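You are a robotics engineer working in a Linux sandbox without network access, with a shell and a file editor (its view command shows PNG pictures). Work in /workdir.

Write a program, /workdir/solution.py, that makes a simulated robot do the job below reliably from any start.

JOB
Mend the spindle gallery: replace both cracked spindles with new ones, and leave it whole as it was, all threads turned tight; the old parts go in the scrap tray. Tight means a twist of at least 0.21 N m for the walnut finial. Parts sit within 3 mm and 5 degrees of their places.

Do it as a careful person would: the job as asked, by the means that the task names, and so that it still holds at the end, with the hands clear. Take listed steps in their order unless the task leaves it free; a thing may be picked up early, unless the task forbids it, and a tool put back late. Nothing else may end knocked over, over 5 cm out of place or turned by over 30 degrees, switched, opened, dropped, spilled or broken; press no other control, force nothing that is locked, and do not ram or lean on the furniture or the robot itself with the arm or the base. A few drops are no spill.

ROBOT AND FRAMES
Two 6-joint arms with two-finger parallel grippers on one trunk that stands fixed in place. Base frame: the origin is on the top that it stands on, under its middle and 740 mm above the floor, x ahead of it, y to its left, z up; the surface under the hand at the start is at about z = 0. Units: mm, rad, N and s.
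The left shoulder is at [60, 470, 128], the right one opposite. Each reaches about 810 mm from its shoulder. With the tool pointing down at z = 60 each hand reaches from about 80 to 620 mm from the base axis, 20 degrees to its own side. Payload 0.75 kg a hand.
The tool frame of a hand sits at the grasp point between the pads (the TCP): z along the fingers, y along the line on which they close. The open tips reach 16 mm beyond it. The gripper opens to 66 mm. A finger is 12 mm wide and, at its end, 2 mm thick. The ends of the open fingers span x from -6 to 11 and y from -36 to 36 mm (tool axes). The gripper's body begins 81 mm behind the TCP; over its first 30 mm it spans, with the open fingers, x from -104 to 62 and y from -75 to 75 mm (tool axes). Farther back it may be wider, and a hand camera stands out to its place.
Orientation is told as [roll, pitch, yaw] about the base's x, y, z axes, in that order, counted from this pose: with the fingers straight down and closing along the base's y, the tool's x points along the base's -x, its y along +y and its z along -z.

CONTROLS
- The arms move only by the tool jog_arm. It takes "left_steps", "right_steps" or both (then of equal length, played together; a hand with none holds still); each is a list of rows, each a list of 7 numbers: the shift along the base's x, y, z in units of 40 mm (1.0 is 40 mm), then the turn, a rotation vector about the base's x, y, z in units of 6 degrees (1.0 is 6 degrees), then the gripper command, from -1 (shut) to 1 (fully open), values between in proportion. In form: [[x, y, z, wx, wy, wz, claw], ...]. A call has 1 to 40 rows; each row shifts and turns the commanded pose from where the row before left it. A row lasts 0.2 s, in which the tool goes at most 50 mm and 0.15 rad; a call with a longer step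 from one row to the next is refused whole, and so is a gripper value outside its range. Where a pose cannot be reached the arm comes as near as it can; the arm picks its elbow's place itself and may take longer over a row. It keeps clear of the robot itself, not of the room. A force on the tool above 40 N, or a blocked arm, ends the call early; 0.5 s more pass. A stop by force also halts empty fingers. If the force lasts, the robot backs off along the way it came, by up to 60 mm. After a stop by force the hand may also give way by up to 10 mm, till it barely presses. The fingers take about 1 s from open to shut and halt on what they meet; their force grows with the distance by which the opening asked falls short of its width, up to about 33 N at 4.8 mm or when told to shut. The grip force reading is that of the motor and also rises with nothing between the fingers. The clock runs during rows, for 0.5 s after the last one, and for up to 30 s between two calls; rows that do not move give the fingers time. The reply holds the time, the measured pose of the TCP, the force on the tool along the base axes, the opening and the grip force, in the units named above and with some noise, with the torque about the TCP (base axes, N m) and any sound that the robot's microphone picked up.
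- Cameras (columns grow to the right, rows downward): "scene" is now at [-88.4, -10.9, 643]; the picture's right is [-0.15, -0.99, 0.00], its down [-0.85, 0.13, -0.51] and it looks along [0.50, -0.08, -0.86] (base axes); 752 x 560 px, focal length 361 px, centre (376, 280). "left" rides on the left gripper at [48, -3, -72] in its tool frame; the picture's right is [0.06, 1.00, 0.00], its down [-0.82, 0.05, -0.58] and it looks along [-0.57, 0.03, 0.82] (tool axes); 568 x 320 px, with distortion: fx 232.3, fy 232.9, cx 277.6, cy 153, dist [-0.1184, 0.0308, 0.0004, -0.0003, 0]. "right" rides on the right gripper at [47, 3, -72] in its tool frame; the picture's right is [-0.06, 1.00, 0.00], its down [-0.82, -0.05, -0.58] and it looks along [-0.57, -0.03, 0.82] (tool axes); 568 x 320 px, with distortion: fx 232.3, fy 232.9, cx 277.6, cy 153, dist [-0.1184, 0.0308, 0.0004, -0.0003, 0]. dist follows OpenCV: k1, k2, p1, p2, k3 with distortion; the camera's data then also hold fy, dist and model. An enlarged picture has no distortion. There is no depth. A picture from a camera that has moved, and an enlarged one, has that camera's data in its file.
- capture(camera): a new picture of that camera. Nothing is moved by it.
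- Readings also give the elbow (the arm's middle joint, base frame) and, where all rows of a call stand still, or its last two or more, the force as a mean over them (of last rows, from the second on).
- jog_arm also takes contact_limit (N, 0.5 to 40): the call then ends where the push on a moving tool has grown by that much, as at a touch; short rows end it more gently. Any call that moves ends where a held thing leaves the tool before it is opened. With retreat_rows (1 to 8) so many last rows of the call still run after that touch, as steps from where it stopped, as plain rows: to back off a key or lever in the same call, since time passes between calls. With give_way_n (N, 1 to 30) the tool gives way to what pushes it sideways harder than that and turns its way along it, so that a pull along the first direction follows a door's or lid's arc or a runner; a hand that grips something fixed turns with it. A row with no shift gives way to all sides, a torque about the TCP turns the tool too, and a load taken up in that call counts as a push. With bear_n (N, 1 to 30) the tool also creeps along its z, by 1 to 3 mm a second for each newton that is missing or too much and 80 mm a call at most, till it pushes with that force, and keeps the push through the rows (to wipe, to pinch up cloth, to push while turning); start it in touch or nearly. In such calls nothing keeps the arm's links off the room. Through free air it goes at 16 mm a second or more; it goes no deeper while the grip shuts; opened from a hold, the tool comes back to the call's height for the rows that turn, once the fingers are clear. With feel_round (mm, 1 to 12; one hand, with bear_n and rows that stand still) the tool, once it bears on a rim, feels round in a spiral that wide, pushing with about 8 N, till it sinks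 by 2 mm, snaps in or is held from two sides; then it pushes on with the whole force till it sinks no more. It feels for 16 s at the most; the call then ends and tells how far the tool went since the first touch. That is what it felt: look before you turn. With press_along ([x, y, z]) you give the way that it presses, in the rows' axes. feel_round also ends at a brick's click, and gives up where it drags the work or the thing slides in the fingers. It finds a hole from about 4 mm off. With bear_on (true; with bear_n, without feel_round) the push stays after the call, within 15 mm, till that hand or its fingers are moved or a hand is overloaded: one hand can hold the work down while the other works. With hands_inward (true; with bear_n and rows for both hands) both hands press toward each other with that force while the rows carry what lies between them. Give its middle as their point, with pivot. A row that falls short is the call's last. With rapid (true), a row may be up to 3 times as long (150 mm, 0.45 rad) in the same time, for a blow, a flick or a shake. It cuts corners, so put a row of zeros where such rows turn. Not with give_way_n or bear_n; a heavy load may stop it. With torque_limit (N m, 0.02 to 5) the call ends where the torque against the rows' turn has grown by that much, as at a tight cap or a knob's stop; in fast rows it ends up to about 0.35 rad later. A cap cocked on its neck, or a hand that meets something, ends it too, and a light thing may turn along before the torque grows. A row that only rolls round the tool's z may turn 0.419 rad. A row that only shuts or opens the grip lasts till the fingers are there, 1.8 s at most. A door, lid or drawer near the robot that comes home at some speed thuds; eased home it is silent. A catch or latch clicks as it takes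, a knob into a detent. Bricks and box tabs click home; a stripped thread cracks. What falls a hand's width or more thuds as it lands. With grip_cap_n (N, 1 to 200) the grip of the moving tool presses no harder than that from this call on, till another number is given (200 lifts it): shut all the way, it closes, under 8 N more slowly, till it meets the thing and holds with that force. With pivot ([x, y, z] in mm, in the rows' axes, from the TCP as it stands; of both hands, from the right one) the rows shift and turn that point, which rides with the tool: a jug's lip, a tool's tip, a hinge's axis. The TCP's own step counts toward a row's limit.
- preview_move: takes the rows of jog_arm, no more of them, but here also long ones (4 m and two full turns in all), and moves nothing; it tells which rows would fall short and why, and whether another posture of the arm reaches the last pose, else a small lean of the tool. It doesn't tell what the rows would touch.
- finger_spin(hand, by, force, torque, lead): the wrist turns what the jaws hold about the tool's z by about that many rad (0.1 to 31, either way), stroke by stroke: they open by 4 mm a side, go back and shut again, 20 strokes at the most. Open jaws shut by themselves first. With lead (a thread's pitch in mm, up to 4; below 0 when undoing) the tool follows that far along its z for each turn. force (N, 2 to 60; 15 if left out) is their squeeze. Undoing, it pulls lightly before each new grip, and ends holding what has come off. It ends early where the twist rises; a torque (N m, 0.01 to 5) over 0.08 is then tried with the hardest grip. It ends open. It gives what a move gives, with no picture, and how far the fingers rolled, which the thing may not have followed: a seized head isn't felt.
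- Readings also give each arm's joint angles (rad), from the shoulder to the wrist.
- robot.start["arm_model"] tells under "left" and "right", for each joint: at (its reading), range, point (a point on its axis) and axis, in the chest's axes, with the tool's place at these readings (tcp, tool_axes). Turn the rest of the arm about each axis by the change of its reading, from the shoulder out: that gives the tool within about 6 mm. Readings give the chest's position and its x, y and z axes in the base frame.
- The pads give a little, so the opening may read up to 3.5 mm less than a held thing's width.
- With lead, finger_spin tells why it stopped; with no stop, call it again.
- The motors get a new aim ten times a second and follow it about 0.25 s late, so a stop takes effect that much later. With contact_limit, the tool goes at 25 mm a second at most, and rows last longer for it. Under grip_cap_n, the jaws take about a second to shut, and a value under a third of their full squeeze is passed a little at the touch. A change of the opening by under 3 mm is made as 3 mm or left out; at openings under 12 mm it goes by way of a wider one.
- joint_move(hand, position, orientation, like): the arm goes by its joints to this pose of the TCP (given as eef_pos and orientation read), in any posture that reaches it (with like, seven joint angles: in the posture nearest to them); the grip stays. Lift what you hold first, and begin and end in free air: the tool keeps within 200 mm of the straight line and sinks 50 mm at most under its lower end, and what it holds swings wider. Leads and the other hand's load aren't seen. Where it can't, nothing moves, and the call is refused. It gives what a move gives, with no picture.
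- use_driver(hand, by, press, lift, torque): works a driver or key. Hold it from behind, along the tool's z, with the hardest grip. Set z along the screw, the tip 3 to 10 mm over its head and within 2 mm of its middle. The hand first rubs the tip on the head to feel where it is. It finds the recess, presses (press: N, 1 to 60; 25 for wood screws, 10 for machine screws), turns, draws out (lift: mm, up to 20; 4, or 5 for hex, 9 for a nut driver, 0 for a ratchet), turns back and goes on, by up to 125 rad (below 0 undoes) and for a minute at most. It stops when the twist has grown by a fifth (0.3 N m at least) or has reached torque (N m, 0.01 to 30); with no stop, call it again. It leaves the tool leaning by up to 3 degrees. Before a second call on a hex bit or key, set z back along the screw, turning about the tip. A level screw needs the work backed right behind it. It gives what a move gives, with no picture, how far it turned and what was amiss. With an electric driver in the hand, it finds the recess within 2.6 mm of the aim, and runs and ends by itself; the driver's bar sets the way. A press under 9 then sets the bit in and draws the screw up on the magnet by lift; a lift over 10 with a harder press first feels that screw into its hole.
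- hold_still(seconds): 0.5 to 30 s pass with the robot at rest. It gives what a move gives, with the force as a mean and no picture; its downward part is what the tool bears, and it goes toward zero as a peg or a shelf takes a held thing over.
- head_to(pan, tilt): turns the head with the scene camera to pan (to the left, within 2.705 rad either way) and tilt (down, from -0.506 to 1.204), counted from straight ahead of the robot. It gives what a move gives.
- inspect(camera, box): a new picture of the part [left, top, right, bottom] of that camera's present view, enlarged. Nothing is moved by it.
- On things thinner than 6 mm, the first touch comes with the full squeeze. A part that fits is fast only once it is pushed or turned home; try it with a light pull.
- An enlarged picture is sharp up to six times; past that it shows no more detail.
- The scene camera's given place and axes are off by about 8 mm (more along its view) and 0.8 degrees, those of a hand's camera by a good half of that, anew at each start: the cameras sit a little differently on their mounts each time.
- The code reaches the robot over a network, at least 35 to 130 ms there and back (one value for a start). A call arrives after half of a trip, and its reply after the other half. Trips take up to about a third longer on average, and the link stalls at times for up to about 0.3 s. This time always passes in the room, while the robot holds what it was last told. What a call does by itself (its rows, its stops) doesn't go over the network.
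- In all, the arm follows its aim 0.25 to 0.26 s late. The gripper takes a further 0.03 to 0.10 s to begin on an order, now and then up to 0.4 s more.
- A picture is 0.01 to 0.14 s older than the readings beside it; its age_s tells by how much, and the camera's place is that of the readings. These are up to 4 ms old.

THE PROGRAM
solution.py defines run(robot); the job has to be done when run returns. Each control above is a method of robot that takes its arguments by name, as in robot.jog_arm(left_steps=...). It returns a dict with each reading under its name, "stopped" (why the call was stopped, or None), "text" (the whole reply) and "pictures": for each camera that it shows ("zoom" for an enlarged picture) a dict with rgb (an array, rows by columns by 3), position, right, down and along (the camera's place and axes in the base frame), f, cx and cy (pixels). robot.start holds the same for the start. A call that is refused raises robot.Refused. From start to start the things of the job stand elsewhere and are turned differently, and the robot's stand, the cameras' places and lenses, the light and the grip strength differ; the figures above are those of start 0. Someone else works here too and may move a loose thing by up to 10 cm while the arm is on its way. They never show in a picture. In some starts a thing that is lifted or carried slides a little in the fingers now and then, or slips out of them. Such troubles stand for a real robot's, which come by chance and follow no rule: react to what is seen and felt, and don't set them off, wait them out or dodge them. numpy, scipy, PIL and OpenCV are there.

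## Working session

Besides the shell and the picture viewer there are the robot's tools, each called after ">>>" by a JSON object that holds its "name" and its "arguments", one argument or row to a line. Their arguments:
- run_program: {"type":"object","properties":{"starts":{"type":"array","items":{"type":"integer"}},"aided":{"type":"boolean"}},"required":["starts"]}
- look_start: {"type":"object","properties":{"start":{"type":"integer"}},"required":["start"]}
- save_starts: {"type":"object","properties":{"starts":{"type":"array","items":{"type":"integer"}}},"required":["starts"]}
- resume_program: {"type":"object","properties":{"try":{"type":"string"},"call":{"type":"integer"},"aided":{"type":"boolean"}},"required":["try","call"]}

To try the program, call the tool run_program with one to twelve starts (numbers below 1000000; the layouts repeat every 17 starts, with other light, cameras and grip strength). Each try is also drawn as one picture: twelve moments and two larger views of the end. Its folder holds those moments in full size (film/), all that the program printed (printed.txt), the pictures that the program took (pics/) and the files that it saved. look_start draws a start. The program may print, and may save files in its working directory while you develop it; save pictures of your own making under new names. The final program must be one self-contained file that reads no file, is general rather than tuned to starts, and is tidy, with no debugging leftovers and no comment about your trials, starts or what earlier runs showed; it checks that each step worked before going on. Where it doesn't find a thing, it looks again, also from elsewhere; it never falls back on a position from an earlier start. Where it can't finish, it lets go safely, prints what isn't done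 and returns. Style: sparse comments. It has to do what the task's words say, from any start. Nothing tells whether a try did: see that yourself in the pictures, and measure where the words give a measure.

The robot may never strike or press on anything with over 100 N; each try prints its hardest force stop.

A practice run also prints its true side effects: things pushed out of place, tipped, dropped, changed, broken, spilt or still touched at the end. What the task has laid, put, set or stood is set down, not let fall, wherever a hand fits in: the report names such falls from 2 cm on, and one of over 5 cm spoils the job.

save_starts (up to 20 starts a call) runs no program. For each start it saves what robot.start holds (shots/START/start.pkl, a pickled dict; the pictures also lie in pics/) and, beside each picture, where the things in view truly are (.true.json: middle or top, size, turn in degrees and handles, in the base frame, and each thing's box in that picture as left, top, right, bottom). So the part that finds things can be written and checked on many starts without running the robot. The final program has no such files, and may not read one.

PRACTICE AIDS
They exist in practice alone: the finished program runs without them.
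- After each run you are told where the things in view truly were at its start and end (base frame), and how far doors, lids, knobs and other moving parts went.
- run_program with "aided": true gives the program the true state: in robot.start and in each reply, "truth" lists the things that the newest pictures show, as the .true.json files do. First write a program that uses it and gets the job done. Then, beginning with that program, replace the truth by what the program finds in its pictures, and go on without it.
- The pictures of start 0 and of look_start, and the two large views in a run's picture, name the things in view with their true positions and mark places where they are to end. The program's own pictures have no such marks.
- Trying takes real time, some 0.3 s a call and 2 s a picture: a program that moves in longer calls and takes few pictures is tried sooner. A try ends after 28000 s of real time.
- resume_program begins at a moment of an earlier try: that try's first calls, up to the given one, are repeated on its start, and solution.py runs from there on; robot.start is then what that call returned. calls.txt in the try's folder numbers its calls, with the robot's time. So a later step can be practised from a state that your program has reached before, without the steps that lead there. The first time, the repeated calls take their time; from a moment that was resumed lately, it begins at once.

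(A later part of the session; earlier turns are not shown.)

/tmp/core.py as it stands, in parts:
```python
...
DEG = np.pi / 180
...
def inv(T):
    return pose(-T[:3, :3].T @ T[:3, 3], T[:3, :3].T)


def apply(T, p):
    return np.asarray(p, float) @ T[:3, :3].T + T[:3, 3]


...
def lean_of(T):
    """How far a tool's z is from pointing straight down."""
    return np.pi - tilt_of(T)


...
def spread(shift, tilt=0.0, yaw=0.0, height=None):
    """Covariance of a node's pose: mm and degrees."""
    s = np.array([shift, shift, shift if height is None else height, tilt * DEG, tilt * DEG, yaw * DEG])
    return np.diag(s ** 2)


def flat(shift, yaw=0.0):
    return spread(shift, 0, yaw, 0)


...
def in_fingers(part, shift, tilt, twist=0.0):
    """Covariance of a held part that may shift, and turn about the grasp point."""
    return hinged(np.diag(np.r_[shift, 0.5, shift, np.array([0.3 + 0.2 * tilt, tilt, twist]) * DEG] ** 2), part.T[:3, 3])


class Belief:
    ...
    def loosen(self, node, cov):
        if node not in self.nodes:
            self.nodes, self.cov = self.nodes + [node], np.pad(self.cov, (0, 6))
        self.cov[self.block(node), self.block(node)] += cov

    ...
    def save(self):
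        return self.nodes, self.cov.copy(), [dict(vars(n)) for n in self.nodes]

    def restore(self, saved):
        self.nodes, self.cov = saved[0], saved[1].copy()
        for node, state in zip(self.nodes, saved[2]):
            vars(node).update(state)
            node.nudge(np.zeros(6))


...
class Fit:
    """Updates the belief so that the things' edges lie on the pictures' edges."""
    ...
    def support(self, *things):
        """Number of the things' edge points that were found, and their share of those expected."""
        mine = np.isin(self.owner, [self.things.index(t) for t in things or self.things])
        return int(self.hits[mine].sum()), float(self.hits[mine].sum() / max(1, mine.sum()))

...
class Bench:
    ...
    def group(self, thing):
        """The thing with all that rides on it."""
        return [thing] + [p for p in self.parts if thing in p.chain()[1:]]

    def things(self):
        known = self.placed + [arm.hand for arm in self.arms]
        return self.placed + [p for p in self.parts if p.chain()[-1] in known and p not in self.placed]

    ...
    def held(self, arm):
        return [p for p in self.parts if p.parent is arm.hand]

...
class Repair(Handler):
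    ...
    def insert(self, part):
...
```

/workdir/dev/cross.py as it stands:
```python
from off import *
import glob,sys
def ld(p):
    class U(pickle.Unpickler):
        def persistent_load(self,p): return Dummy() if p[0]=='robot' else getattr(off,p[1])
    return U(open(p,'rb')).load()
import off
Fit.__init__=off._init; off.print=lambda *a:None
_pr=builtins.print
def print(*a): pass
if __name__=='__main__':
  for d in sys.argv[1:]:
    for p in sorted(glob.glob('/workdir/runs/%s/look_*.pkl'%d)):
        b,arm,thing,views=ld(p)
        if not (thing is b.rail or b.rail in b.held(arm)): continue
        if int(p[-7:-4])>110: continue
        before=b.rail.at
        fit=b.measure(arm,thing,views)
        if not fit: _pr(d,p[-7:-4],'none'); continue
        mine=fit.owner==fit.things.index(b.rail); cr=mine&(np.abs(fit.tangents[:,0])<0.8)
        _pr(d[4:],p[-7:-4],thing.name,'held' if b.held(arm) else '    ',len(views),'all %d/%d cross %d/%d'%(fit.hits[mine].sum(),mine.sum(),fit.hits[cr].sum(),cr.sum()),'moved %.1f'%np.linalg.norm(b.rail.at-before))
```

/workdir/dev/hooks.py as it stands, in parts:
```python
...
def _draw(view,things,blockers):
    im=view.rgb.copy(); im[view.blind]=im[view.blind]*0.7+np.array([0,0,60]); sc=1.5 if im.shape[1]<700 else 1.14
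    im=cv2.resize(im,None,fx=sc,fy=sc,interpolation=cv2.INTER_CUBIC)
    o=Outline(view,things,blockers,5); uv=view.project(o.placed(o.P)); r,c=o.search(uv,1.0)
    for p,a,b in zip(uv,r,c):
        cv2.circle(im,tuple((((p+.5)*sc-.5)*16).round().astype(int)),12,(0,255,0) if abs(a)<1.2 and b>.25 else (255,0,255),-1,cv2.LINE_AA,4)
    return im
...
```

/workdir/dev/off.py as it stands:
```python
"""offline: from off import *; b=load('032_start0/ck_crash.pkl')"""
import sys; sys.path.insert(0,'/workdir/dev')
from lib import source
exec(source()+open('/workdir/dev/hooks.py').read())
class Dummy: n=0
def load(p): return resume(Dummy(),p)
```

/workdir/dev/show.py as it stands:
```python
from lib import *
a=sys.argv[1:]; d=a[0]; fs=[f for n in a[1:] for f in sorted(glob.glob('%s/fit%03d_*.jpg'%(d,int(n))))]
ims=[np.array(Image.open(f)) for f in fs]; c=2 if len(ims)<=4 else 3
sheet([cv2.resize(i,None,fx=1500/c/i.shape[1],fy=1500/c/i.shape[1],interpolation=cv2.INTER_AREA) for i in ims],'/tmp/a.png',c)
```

View /tmp/a.png

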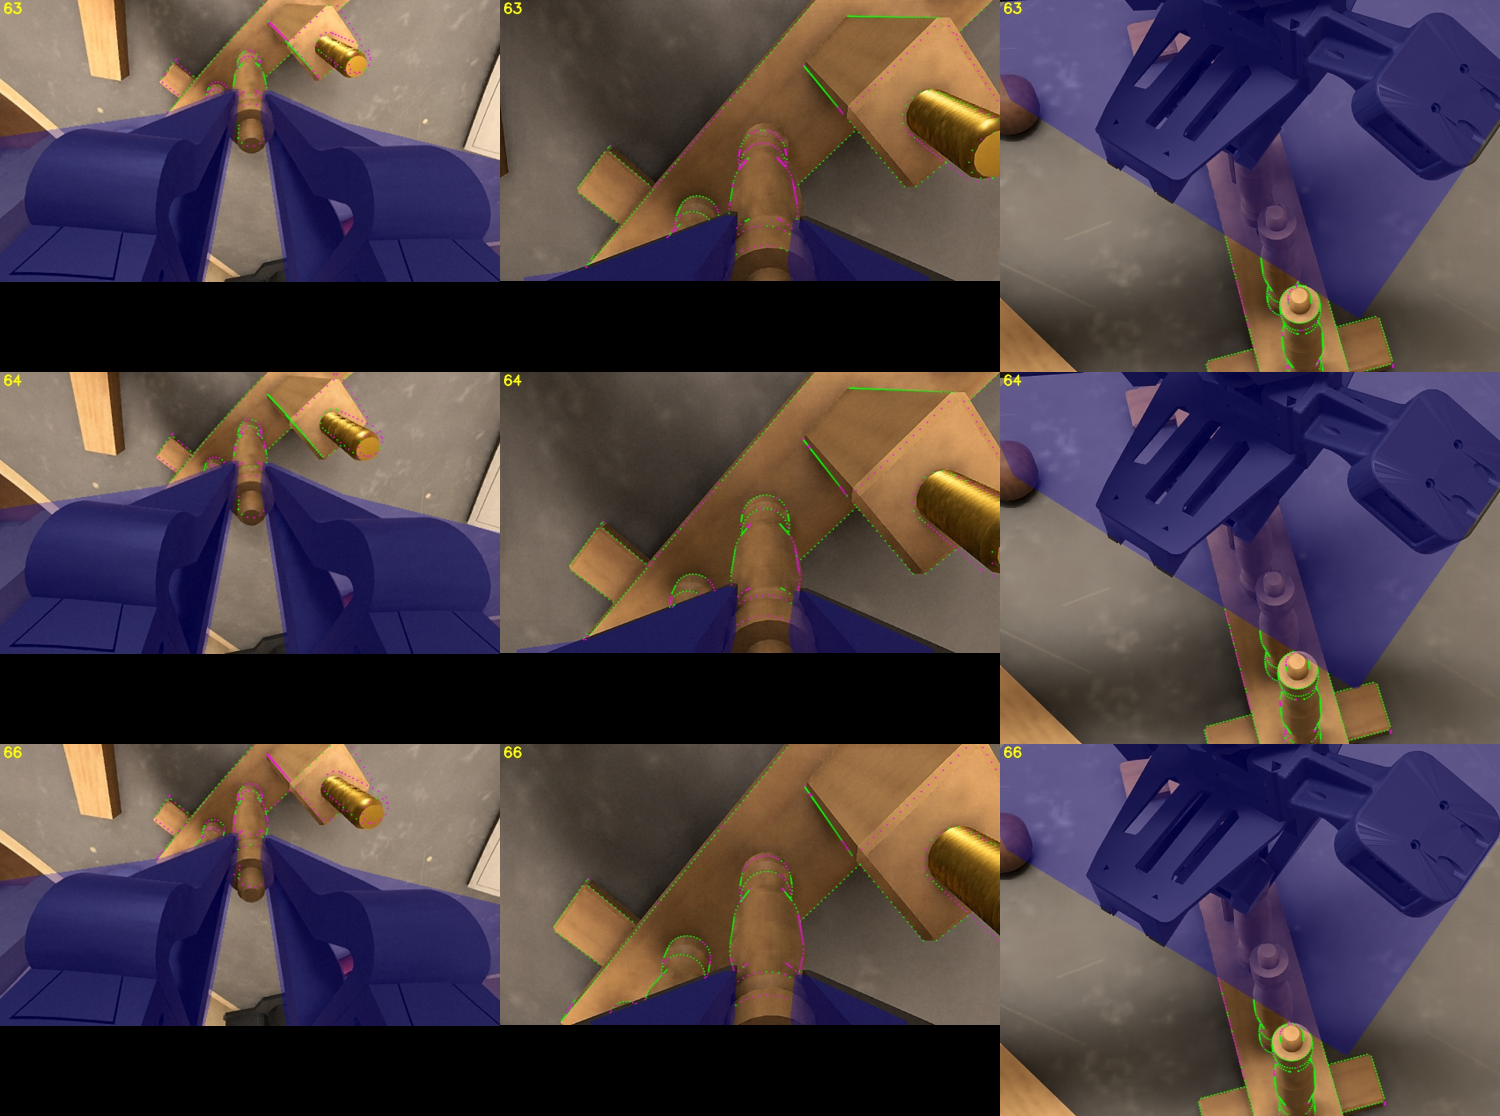

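```bash
cd /workdir; grep -v "CHECKPOINT\|agree\|stroke\|^ #" runs/067_start4042/log.txt | head -100 | cut -c1-130
```

```text
  fit 1 ['left '] fingers 123/1.00 z 0.7
  fit 2 ['right'] fingers 114/1.00 z 2.1
STEP take_stock 0
  fit 3 ['scene'] finial 24/1.00 gallery 67/0.99 handrai 100/0.98 spindle 18/0.78 z 0.9
  fit 4 ['scene'] finial 24/1.00 gallery 67/0.99 handrai 100/0.98 spindle 18/0.78 z 0.7
     guess gallery [235.31  60.84   0.  ] 209 0.96 221
  fit 5 ['scene'] holder 134/0.91 z 0.4
  fit 6 ['scene'] holder 134/0.91 z 0.1
     guess holder [377.39 308.54   0.  ] 134 0.91 148
  fit 7 ['scene'] scrap t 88/0.96 z 0.9
  fit 8 ['scene'] scrap t 88/0.96 z 0.8
     guess scrap tray [ 262.5  -334.22    0.  ] 88 0.96 92
  fit 9 ['scene'] leaflet 230/1.00 z 0.9
  fit 10 ['scene'] leaflet 230/1.00 z 0.7
     guess leaflet [530.32  -4.48   0.  ] 230 1.00 235
STEP survey 5
  fit 11 ['scenez'] finial 75/0.97 gallery 192/0.99 handrai 262/0.84 spindle 48/0.91 z 0.9
  fit 12 ['scenez'] holder 336/0.88 z 1.5
   spares [0.95 0.97 0.05 0.02 0.01 0.01 0.01 0.02]
  fit 13 ['scenez'] holder 315/1.00 spindle 397/0.99 z 0.8
STEP calibrate 7
  fit 14 ['right'] finial 24/0.80 gallery 97/0.93 handrai 91/0.99 spindle 213/0.98 z 2.0
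  fit 15 ['left '] finial 38/0.86 gallery 105/0.95 handrai 98/0.95 spindle 180/0.88 z 1.1
STEP unscrew 14
  fit 16 ['left '] finial 44/0.98 gallery 70/1.00 handrai 184/0.87 spindle 42/0.55 z 0.7
  fit 17 ['left '] finial 60/0.94 gallery 82/0.88 handrai 243/0.90 spindle 96/0.76 z 0.6
  fit 18 ['left '] finial 92/1.00 gallery 76/0.61 handrai 255/0.92 spindle 157/0.82 z 0.4
   miss [-0.28  0.2  -0.57] [-0.28  0.2  -0.57]
  fit 19 ['left '] finial 91/0.99 gallery 72/0.58 handrai 256/0.93 spindle 157/0.82 z 0.2
   miss [-0.27  0.24 -0.57] [-0.27  0.24 -0.57]
  fit 20 ['left '] finial 92/1.00 gallery 75/0.72 handrai 116/0.93 spindle 118/0.91 z 1.1
   miss [ 3.41 -0.49 -1.26] [ 0.42 -0.06  0.01]
  fit 21 ['left '] finial 91/1.00 gallery 62/0.61 handrai 115/0.91 spindle 106/0.93 z 0.5
   miss [ 0.58 -0.04  0.04] [ 0.58 -0.04  0.04]
  fit 22 ['left '] finial 92/1.00 gallery 74/0.73 handrai 114/0.93 spindle 89/0.82 z 0.3
   miss [ 1.03  0.89 -0.41] [0.52 0.48 0.11]
  fit 23 ['left '] finial 91/1.00 gallery 73/0.73 handrai 116/0.93 spindle 90/0.80 z 0.5
   miss [1.58 0.76 0.26] [0.58 0.67 0.13]
  fit 24 ['left '] finial 90/0.98 gallery 67/0.67 handrai 122/0.95 spindle 95/0.86 z 0.7
   miss [-0.1   0.3  -0.18] [-0.1   0.3  -0.18]
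  fit 25 ['left '] finial 90/0.98 gallery 69/0.70 handrai 120/0.94 spindle 88/0.81 z 0.4
   miss [-0.35  0.02  0.05] [-0.35  0.02  0.05]
  fit 26 ['left '] finial 89/0.98 gallery 74/0.76 handrai 118/0.93 spindle 94/0.87 z 0.3
   miss [0.06 0.13 0.07] [0.06 0.13 0.07]
  fit 27 ['left '] finial 92/1.00 gallery 63/0.64 handrai 119/0.93 spindle 94/0.84 z 0.6
   miss [-0.05 -0.62 -0.14] [-0.64  0.1  -0.48]
  fit 28 ['left '] finial 48/0.89 gallery 107/0.80 handrai 259/0.96 spindle 168/0.86 z 0.7
  fit 29 ['left '] finial 53/1.00 gallery 107/0.84 handrai 256/0.96 spindle 163/0.90 z 1.3
   pull 7.652933744191046 17.303981858327973 10.113941189831621 [238.02  64.34   0.1 ]
STEP set_finial_aside 91
   spot [280. 210.   0.] 90.0
  fit 30 ['left '] finial 53/1.00 z 0.2
   down [279.77 208.31  -0.5 ]
  fit 31 ['left '] finial 62/1.00 z 0.1
STEP take_rail 106
  fit 32 ['left '] gallery 39/0.93 handrai 105/0.96 spindle 0/0.00 z 0.3
  fit 33 ['left '] gallery 42/0.98 handrai 149/0.98 spindle 0/0.00 z 0.2
  fit 34 ['left '] gallery 30/0.97 handrai 217/0.98 spindle 0/0.00 z 0.5
   miss [ 0.35  0.11 -0.74] [ 0.35  0.11 -0.74]
STEP put_aside 116
   spot [160. 220.   0.] 50.0
  fit 35 ['left '] handrai 199/0.97 z 0.2
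   down [159.77 219.76   0.38]
  fit 36 ['left '] handrai 159/1.00 z 0.5
STEP find_cracked 130
  fit 37 ['scenez'] gallery 385/0.95 spindle 633/0.92 z 0.5
   warmth [1.   1.15 0.78 1.18 0.73 1.05]
STEP pull 132
  fit 38 ['left '] gallery 59/0.95 spindle 181/0.85 z 0.6
  fit 39 ['left '] gallery 63/0.90 spindle 215/0.82 z 0.7
  fit 40 ['left '] gallery 67/0.93 spindle 256/0.86 z 0.6
   miss [ 0.47 -0.65 -1.  ] [ 0.08  0.05 -0.3 ]
STEP pass_on 143
   meet [250.04 -21.52 255.02] [ 0.   -0.71 -0.71] [ 0.    0.71 -0.71] [ 5.3 -5.3 56.5] [-0.71  0.71 -0.  ]
  fit 41 ['left ', 'scenez'] spindle 289/0.93 z 0.6
  fit 42 ['right'] spindle 84/0.98 z 0.8
  fit 43 ['right'] spindle 111/0.93 z 0.7
  fit 44 ['right'] spindle 147/0.92 z 0.5
   miss [-0.83  0.11 -0.1 ] [-0.83  0.11 -0.1 ]
STEP scrap 157
  fit 45 ['right'] scrap t 101/1.00 spindle 192/0.93 z 1.7
  fit 46 ['right'] scrap t 114/1.00 spindle 197/0.95 z 0.7
   down [-16.83  -0.26  15.09]
  fit 47 ['right'] scrap t 120/1.00 spindle 144/0.98 z 0.8
STEP pull 166
  fit 48 ['left '] gallery 119/0.90 spindle 107/0.74 z 0.2
  fit 49 ['left '] gallery 133/0.92 spindle 139/0.82 z 0.8
  fit 50 ['left '] gallery 135/0.95 spindle 175/0.89 z 0.7
   miss [ 0.39 -0.46  0.76] [ 0.39 -0.46  0.76]
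STEP pass_on 176
   meet [250.3  -21.28 255.34] [ 0.   -0.71 -0.71] [ 0.    0.71 -0.71] [-6.5  -3.75 56.5 ] [ 0.87  0.5  -0.  ]
  fit 51 ['left ', 'scenez'] spindle 297/0.94 z 0.9
  fit 52 ['right'] spindle 87/0.98 z 0.7
  fit 53 ['right'] spindle 118/0.96 z 0.7
  fit 54 ['right'] spindle 158/0.95 z 0.8
   miss [-0.26 -1.09 -1.7 ] [-0.26 -1.09 -1.7 ]
STEP scrap 190
  fit 55 ['right'] scrap t 95/1.00 spindle 277/0.93 z 0.8
  fit 56 ['right'] scrap t 110/1.00 spindle 302/0.96 z 0.7
   down [27.73 -0.87 15.04]
```

```bash
cd /workdir/dev; cat > /tmp/t6.py <<'E'
import sys; sys.path.insert(0,'/workdir/dev')
from cross import *
from cross import _pr
import off
ims=[]
for n in (61,62,63,64,66):
 for mode in range(5):
  b,arm,thing,views=ld('/workdir/runs/067_start4042/look_%03d.pkl'%n)
  part=b.held(arm)[0]; things=b.group(b.base)+[part]
  b.belief.loosen(b.base,flat(.3,.1))
  if mode in(1,3,4): b.belief.loosen(arm.hand,np.eye(6)*0.015**2)
  if mode in(2,3,4): b.belief.loosen(part,in_fingers(part,5,5,1))
  if mode==4: b.belief.loosen(arm.camera,spread(2,.5,.5))
  start=b.belief.save(); best=None
  for k in range(4):
    fit=Fit(b.belief,views,things,[t for t in b.things() if t is not b.stand])
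    if best is None or fit.support()[0]>best[0].support()[0]: best=fit,b.belief.save()
    b.belief.restore(start)
  fit=best[0]; b.belief.restore(best[1])
  _pr(n,mode,'%d/%.2f'%fit.support(),'gal %d/%.2f'%fit.support(b.base),'sp %d/%.2f'%fit.support(part),'z %.1f'%fit.surprise,'err',arm.error/DEG,'hand',apply(inv(b.base.world),arm.hand.at),'part',apply(inv(b.base.world),part.at),'tool',inv(part.T)[:3,3],'%.1f'%(lean_of(inv(part.T))/DEG), (inv(arm.lens)@arm.camera.T)[:3,3])
  if n in(63,66) and mode in (0,3,4): ims.append(off._draw(views[1],things,[]) )
sheet_=np.vstack([np.hstack([ims[k],ims[k+3]]) for k in range(3)])
cv2.imwrite('/tmp/a.png',sheet_[...,::-1])
E
python3 /tmp/t6.py
```

```text
61 0 285/0.84 gal 118/0.91 sp 71/0.85 z 1.4 err [ 0.35  0.3  -0.41 -0.85 -0.46  1.53] hand [-41.83  -2.07 262.08] part [-39.85  -0.27 161.13] tool [  1.47  -0.51 100.98] 0.6 [-1.72  1.5  -1.75]
61 1 283/0.83 gal 119/0.92 sp 70/0.83 z 1.2 err [ 0.27  0.35 -0.43 -0.79 -0.49  1.58] hand [-41.67  -2.08 261.82] part [-39.83  -0.31 160.86] tool [  1.47  -0.51 100.98] 0.6 [-1.72  1.5  -1.75]
61 2 285/0.83 gal 118/0.91 sp 70/0.80 z 0.9 err [ 0.35  0.3  -0.41 -0.85 -0.47  1.53] hand [-41.83  -2.06 262.08] part [-39.92  -0.22 162.04] tool [  1.89  -0.63 100.05] 0.4 [-1.72  1.51 -1.77]
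61 3 283/0.82 gal 117/0.91 sp 71/0.80 z 0.7 err [ 0.27  0.35 -0.43 -0.79 -0.5   1.58] hand [-41.68  -2.08 261.79] part [-39.88  -0.26 161.74] tool [  1.88  -0.62 100.07] 0.4 [-1.71  1.51 -1.77]
61 4 283/0.82 gal 115/0.91 sp 73/0.78 z 0.7 err [ 0.27  0.34 -0.46 -0.81 -0.49  1.58] hand [-41.63  -2.15 262.08] part [-39.86  -0.19 161.79] tool [  1.99  -0.53 100.31] 0.4 [-1.79  1.29 -1.52]
62 0 1069/0.74 gal 465/0.71 sp 137/0.55 z 2.4 err [ 0.36  0.25 -0.43 -0.58 -0.46  1.36] hand [-46.24  -3.16 170.18] part [-44.64  -2.41  65.96] tool [  1.79  -0.71 104.22] 0.4 [-1.73  1.51 -1.8 ]
62 1 1071/0.74 gal 470/0.72 sp 136/0.54 z 1.3 err [ 0.32  0.24 -0.41 -0.51 -0.49  1.3 ] hand [-46.14  -3.14 170.12] part [-44.66  -2.41  65.89] tool [  1.79  -0.72 104.22] 0.4 [-1.73  1.52 -1.8 ]
62 2 1109/0.77 gal 466/0.72 sp 177/0.69 z 2.6 err [ 0.36  0.25 -0.43 -0.57 -0.46  1.35] hand [-46.23  -3.15 170.19] part [-41.43  -0.17  71.43] tool [ 4.08 -1.96 98.82] 0.5 [-1.74  1.5  -1.78]
62 3 1111/0.77 gal 470/0.73 sp 177/0.69 z 1.7 err [ 0.32  0.24 -0.41 -0.51 -0.49  1.29] hand [-46.13  -3.13 170.14] part [-41.43  -0.17  71.36] tool [ 4.08 -1.95 98.84] 0.5 [-1.73  1.51 -1.78]
62 4 1116/0.77 gal 472/0.73 sp 179/0.69 z 1.2 err [ 0.28  0.25 -0.51 -0.63 -0.45  1.33] hand [-45.43  -3.42 170.59] part [-41.5   -0.12  71.29] tool [ 3.91 -1.28 99.35] 0.4 [-2.24  1.4  -1.24]
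63 0 997/0.75 gal 519/0.76 sp 125/0.49 z 0.8 err [ 0.35  0.3  -0.53 -0.57 -0.39  1.34] hand [-43.64  -1.02 136.41] part [-42.16   0.55  32.17] tool [  1.76  -0.71 104.25] 0.4 [-1.73  1.51 -1.79]
63 1 1004/0.75 gal 525/0.77 sp 126/0.50 z 0.5 err [ 0.36  0.38 -0.63 -0.57 -0.3   1.37] hand [-43.63  -1.13 136.39] part [-42.15   0.56  32.15] tool [  1.76  -0.71 104.25] 0.4 [-1.73  1.51 -1.8 ]
63 2 1048/0.78 gal 519/0.76 sp 176/0.68 z 1.8 err [ 0.35  0.31 -0.53 -0.57 -0.39  1.34] hand [-43.64  -1.02 136.42] part [-38.75   2.53  37.67] tool [ 4.01 -2.03 98.83] 0.6 [-1.73  1.5  -1.79]
63 3 1052/0.78 gal 524/0.77 sp 175/0.68 z 1.7 err [ 0.36  0.38 -0.63 -0.57 -0.29  1.36] hand [-43.63  -1.13 136.4 ] part [-38.74   2.54  37.64] tool [ 4.01 -2.03 98.84] 0.6 [-1.74  1.51 -1.79]
63 4 1057/0.79 gal 526/0.77 sp 178/0.68 z 1.3 err [ 0.27  0.32 -0.66 -0.6  -0.34  1.32] hand [-42.82  -1.37 136.92] part [-38.9    2.59  37.4 ] tool [ 3.62 -1.33 99.6 ] 0.5 [-2.29  1.65 -1.14]
64 0 1077/0.82 gal 570/0.84 sp 176/0.68 z 2.0 err [ 0.34  0.3  -0.53 -0.58 -0.36  1.34] hand [-42.79  -1.04 128.96] part [-38.95   1.17  24.6 ] tool [  2.01  -0.86 104.43] 1.0 [-1.73  1.51 -1.79]
64 1 1080/0.82 gal 573/0.84 sp 176/0.69 z 1.9 err [ 0.34  0.32 -0.58 -0.58 -0.29  1.32] hand [-42.79  -1.06 129.07] part [-38.94   1.21  24.71] tool [  2.01  -0.86 104.43] 1.0 [-1.73  1.51 -1.79]
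64 2 1099/0.84 gal 567/0.84 sp 200/0.78 z 1.6 err [ 0.34  0.3  -0.53 -0.58 -0.36  1.33] hand [-42.79  -1.04 128.97] part [-38.46   2.05  29.8 ] tool [ 3.62 -1.93 99.23] 0.4 [-1.73  1.5  -1.79]
64 3 1101/0.84 gal 572/0.84 sp 198/0.77 z 1.5 err [ 0.34  0.32 -0.59 -0.58 -0.29  1.32] hand [-42.78  -1.07 129.07] part [-38.45   2.08  29.92] tool [ 3.62 -1.93 99.22] 0.4 [-1.73  1.5  -1.79]
64 4 1100/0.84 gal 571/0.84 sp 198/0.77 z 1.2 err [ 0.27  0.3  -0.66 -0.6  -0.28  1.29] hand [-42.16  -1.32 129.6 ] part [-38.49   2.1   29.8 ] tool [ 3.44 -1.3  99.85] 0.5 [-2.23  1.48 -1.21]
66 0 1033/0.77 gal 438/0.75 sp 181/0.63 z 2.4 err [ 0.38  0.31 -0.55 -0.56 -0.36  1.32] hand [-44.83  -3.65 128.74] part [-39.91  -1.21  24.33] tool [  3.64  -1.48 104.47] 3.5 [-1.72  1.5  -1.79]
66 1 1045/0.79 gal 451/0.77 sp 180/0.62 z 2.6 err [ 0.38  0.82 -1.22 -0.54  0.28  1.25] hand [-44.89  -4.54 128.22] part [-40.04  -1.24  23.83] tool [  3.66  -1.49 104.48] 3.5 [-1.72  1.5  -1.79]
66 2 1055/0.80 gal 440/0.75 sp 201/0.73 z 1.8 err [ 0.38  0.31 -0.55 -0.56 -0.36  1.32] hand [-44.83  -3.65 128.74] part [-38.19   0.87  29.86] tool [ 2.96 -1.84 99.15] 5.4 [-1.72  1.5  -1.78]
66 3 1057/0.80 gal 438/0.75 sp 203/0.74 z 1.7 err [ 0.36  0.47 -0.72 -0.51 -0.21  1.26] hand [-44.83  -3.92 128.4 ] part [-38.27   0.83  29.51] tool [ 2.96 -1.84 99.16] 5.4 [-1.72  1.5  -1.79]
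66 4 1057/0.80 gal 438/0.75 sp 203/0.74 z 1.5 err [ 0.3   0.42 -0.77 -0.53 -0.22  1.26] hand [-44.35  -4.16 128.98] part [-38.27   0.85  29.55] tool [ 2.89 -1.3  99.69] 5.5 [-2.11  1.37 -1.26]
```

View /tmp/a.png

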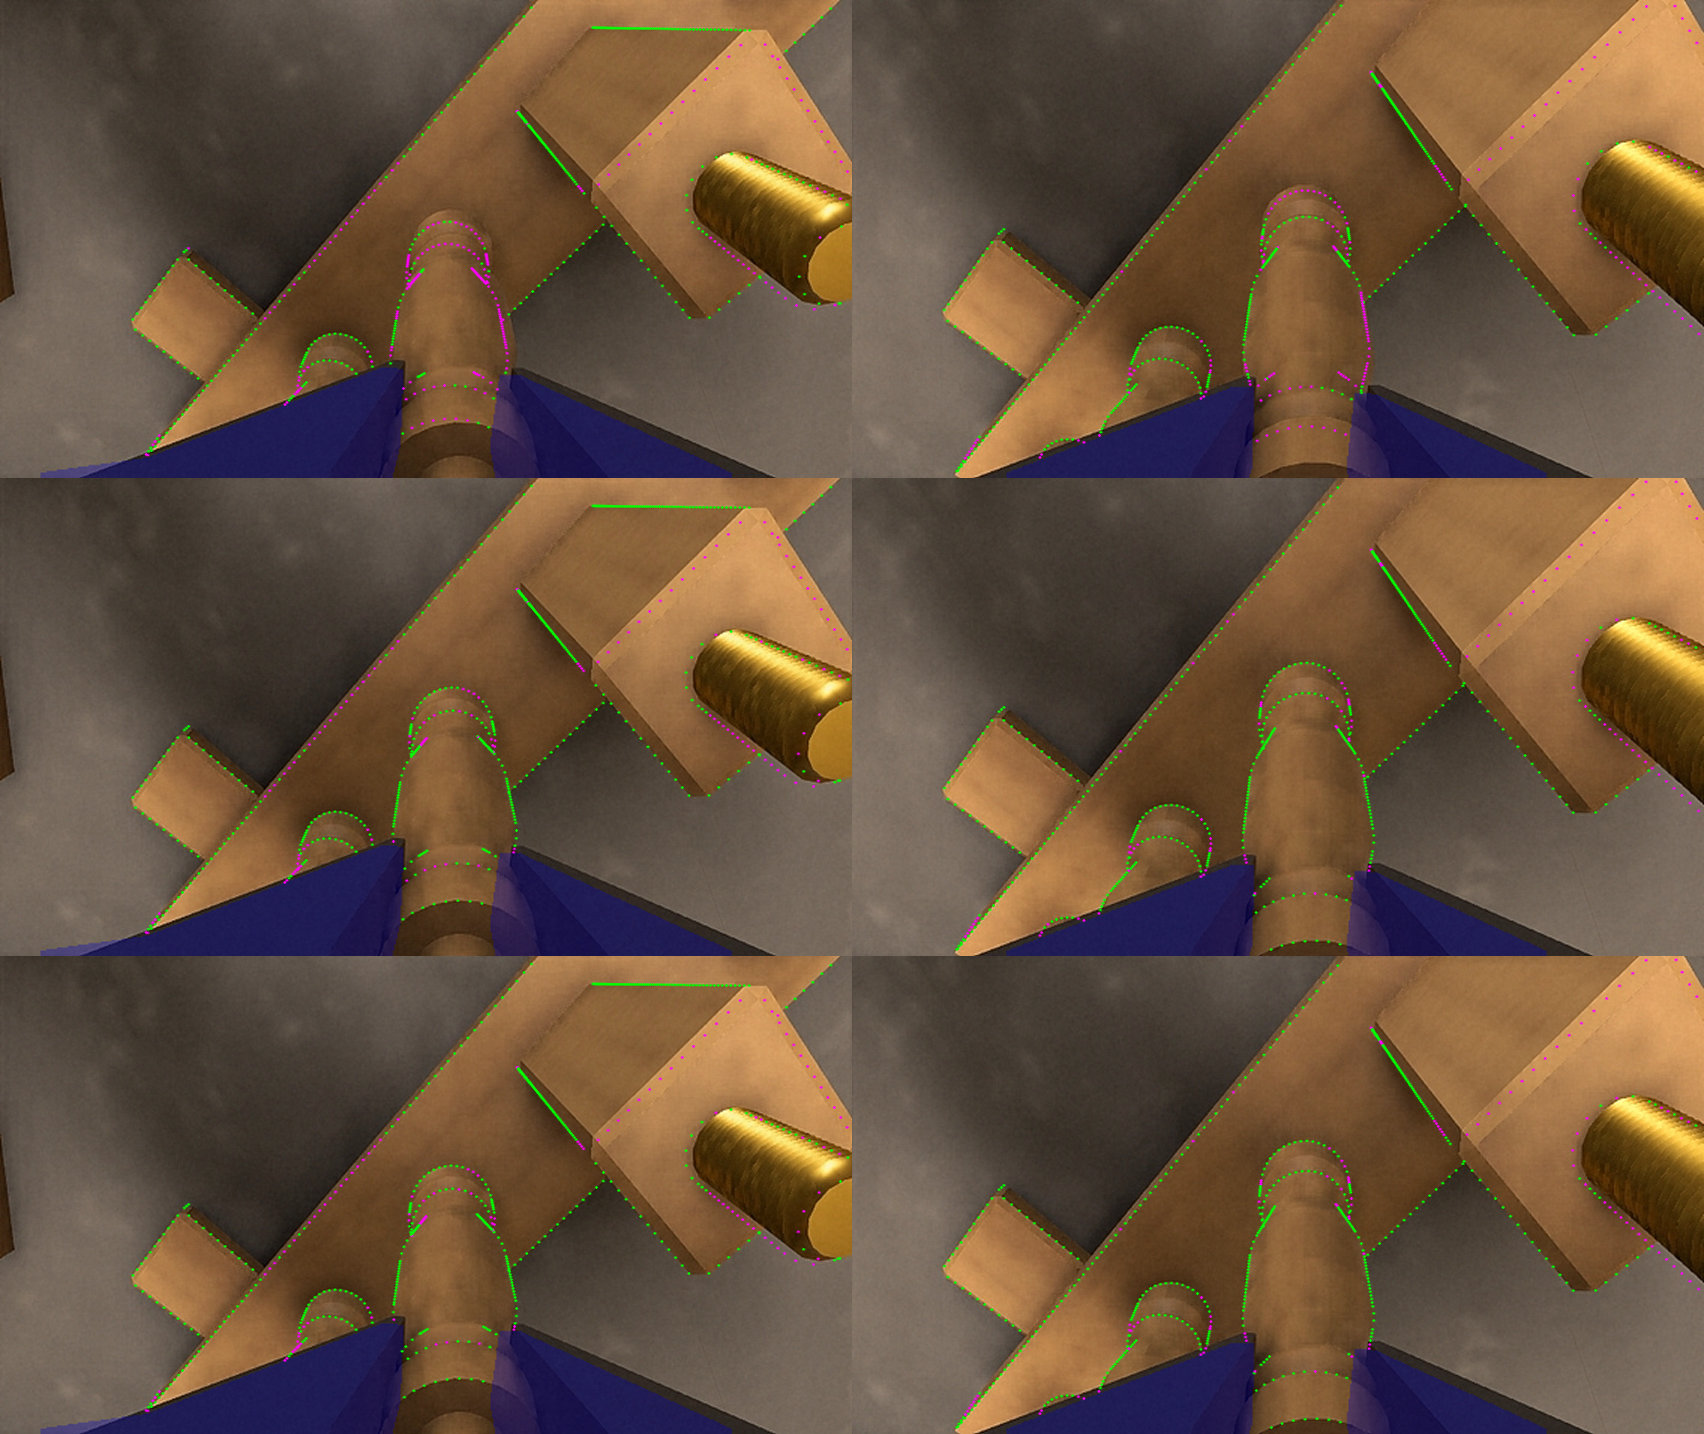

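```bash
cd /workdir; python3 dev/show.py runs/067_start4042 98 99 104 114 116; awk '/STEP pass_on 289/{f=1} f' runs/067_start4042/log.txt | grep -v "^  File\|^    [a-z~^]\|^Traceback\|CHECKPOINT\|^$\|^<run" | cut -c1-200 | sed -n '36,125p'
```

```text
  fit 149 ['left '] spindle 10/0.34 z 0.4
  fit 150 ['left '] spindle 11/0.34 z 0.3
  fit 151 ['left '] spindle 14/0.45 z 0.7
  fit 152 ['left '] spindle 10/0.31 z 0.3
  fit 153 ['left '] spindle 10/0.31 z 0.3
  fit 154 ['left '] spindle 14/0.44 z 0.6
  fit 155 ['left '] spindle 23/0.66 z 1.6
  fit 156 ['left '] spindle 22/0.69 z 1.1
  fit 157 ['left '] spindle 6/0.29 z 1.6
  fit 158 ['left '] spindle 15/0.36 z 1.3
  fit 159 ['left '] spindle 17/0.44 z 1.5
   agree 9 spin 23/0.66
   miss [ 0.44  6.18 14.59] [-0.27 -0.75 -0.56]
Trouble: the fingers closed to 0 mm at the spindle
TROUBLE 308 pass_on Trouble('the fingers closed to 0 mm at the spindle')
STEP take_stock 308
  fit 160 ['scene'] gallery 155/0.97 spindle 204/0.87 z 0.0
  fit 161 ['scene'] holder 133/0.99 spindle 58/0.97 z 0.0
  fit 162 ['scene'] scrap t 85/0.92 spindle 120/0.97 z 0.2
  fit 163 ['scene'] leaflet 233/0.99 z 0.0
  fit 164 ['scenez'] handrai 342/1.00 z 0.2
  fit 165 ['scenez'] finial 84/1.00 z 0.0
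  fit 166 ['right', 'scenez'] spindle 175/0.35 z 4.6
  fit 167 ['right', 'scenez'] spindle 124/0.25 z 4.1
  fit 168 ['right', 'scenez'] spindle 134/0.27 z 3.9
  fit 169 ['right', 'scenez'] spindle 154/0.31 z 4.3
  fit 170 ['right', 'scenez'] spindle 120/0.25 z 4.1
  fit 171 ['right', 'scenez'] spindle 149/0.31 z 4.0
  fit 172 ['right', 'scenez'] spindle 161/0.32 z 3.8
  fit 173 ['right', 'scenez'] spindle 165/0.33 z 4.2
  fit 174 ['right', 'scenez'] spindle 196/0.38 z 4.2
  fit 175 ['right', 'scenez'] spindle 191/0.42 z 4.7
  fit 176 ['right', 'scenez'] spindle 157/0.31 z 3.6
  fit 177 ['right', 'scenez'] spindle 398/0.97 z 4.5
   agree 9 spin 398/0.97 spin 398/0.97
STEP calibrate 318
  fit 178 ['left '] gallery 183/0.93 spindle 94/0.83 z 0.8
   agree 0 gall 183/0.93
STEP pass_on 321
   meet [ 249.85 -118.07  224.64] [ 0.    0.71 -0.7 ] [ 0.   -0.71 -0.7 ] [  2.41  -0.65 104.  ] [ 0.  0. -1.]
  fit 179 ['right', 'scenez'] spindle 380/0.92 z 0.7
   agree 0 spin 380/0.92 spin 380/0.92
  fit 180 ['left '] spindle 18/0.53 z 0.4
  fit 181 ['left '] spindle 17/0.63 z 1.4
  fit 182 ['left '] spindle 9/0.53 z 1.5
  fit 183 ['left '] spindle 12/0.50 z 1.6
  fit 184 ['left '] spindle 9/0.35 z 1.0
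  fit 185 ['left '] spindle 14/0.58 z 1.6
  fit 186 ['left '] spindle 13/0.48 z 2.3
  fit 187 ['left '] spindle 27/0.55 z 2.6
  fit 188 ['left '] spindle 17/0.55 z 2.5
  fit 189 ['left '] spindle 17/0.65 z 2.6
  fit 190 ['left '] spindle 15/0.58 z 2.6
   agree 9 spin 27/0.55
  fit 191 ['left '] spindle 19/0.28 z 0.6
  fit 192 ['left '] spindle 8/0.28 z 3.6
  fit 193 ['left '] spindle 23/0.66 z 4.2
  fit 194 ['left '] spindle 27/0.75 z 3.6
  fit 195 ['left '] spindle 32/0.54 z 4.0
  fit 196 ['left '] spindle 12/0.41 z 3.6
   agree 4 spin 32/0.54
  fit 197 ['left '] spindle 23/0.62 z 2.6
  fit 198 ['left '] spindle 33/0.49 z 2.7
  fit 199 ['left '] spindle 22/0.65 z 2.5
  fit 200 ['left '] spindle 19/0.51 z 2.6
  fit 201 ['left '] spindle 23/0.64 z 2.4
   agree 9 spin 23/0.64
  fit 202 ['left '] spindle 12/0.12 z 0.9
  fit 203 ['left '] spindle 1/0.01 z 1.4
  fit 204 ['left '] spindle 3/0.05 z 1.7
  fit 205 ['left '] spindle 3/0.04 z 0.3
  fit 206 ['left '] spindle 2/0.03 z 1.7
  fit 207 ['left '] spindle 1/0.02 z 1.4
  fit 208 ['left '] spindle 27/0.61 z 4.5
  fit 209 ['left '] spindle 24/0.62 z 4.1
  fit 210 ['left '] spindle 29/0.76 z 4.1
  fit 211 ['left '] spindle 20/0.53 z 4.1
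  fit 212 ['left '] spindle 36/0.58 z 4.8
   agree 9 spin 36/0.58
   miss [15.18  1.33 41.21] [-1.44 -0.2  -1.99]
  fit 213 ['left '] spindle 0/0.00 z 0.1
  fit 214 ['left '] spindle 2/0.02 z 1.0
  fit 215 ['left '] spindle 0/0.00 z 0.2
  fit 216 ['left '] spindle 1/0.01 z 0.6
  fit 217 ['left '] spindle 0/0.00 z 0.1
  fit 218 ['left '] spindle 1/0.01 z 0.7
  fit 219 ['left '] spindle 29/0.49 z 4.5
  fit 220 ['left '] spindle 29/0.66 z 4.5
  fit 221 ['left '] spindle 29/0.66 z 4.5
  fit 222 ['left '] spindle 29/0.67 z 4.5
```

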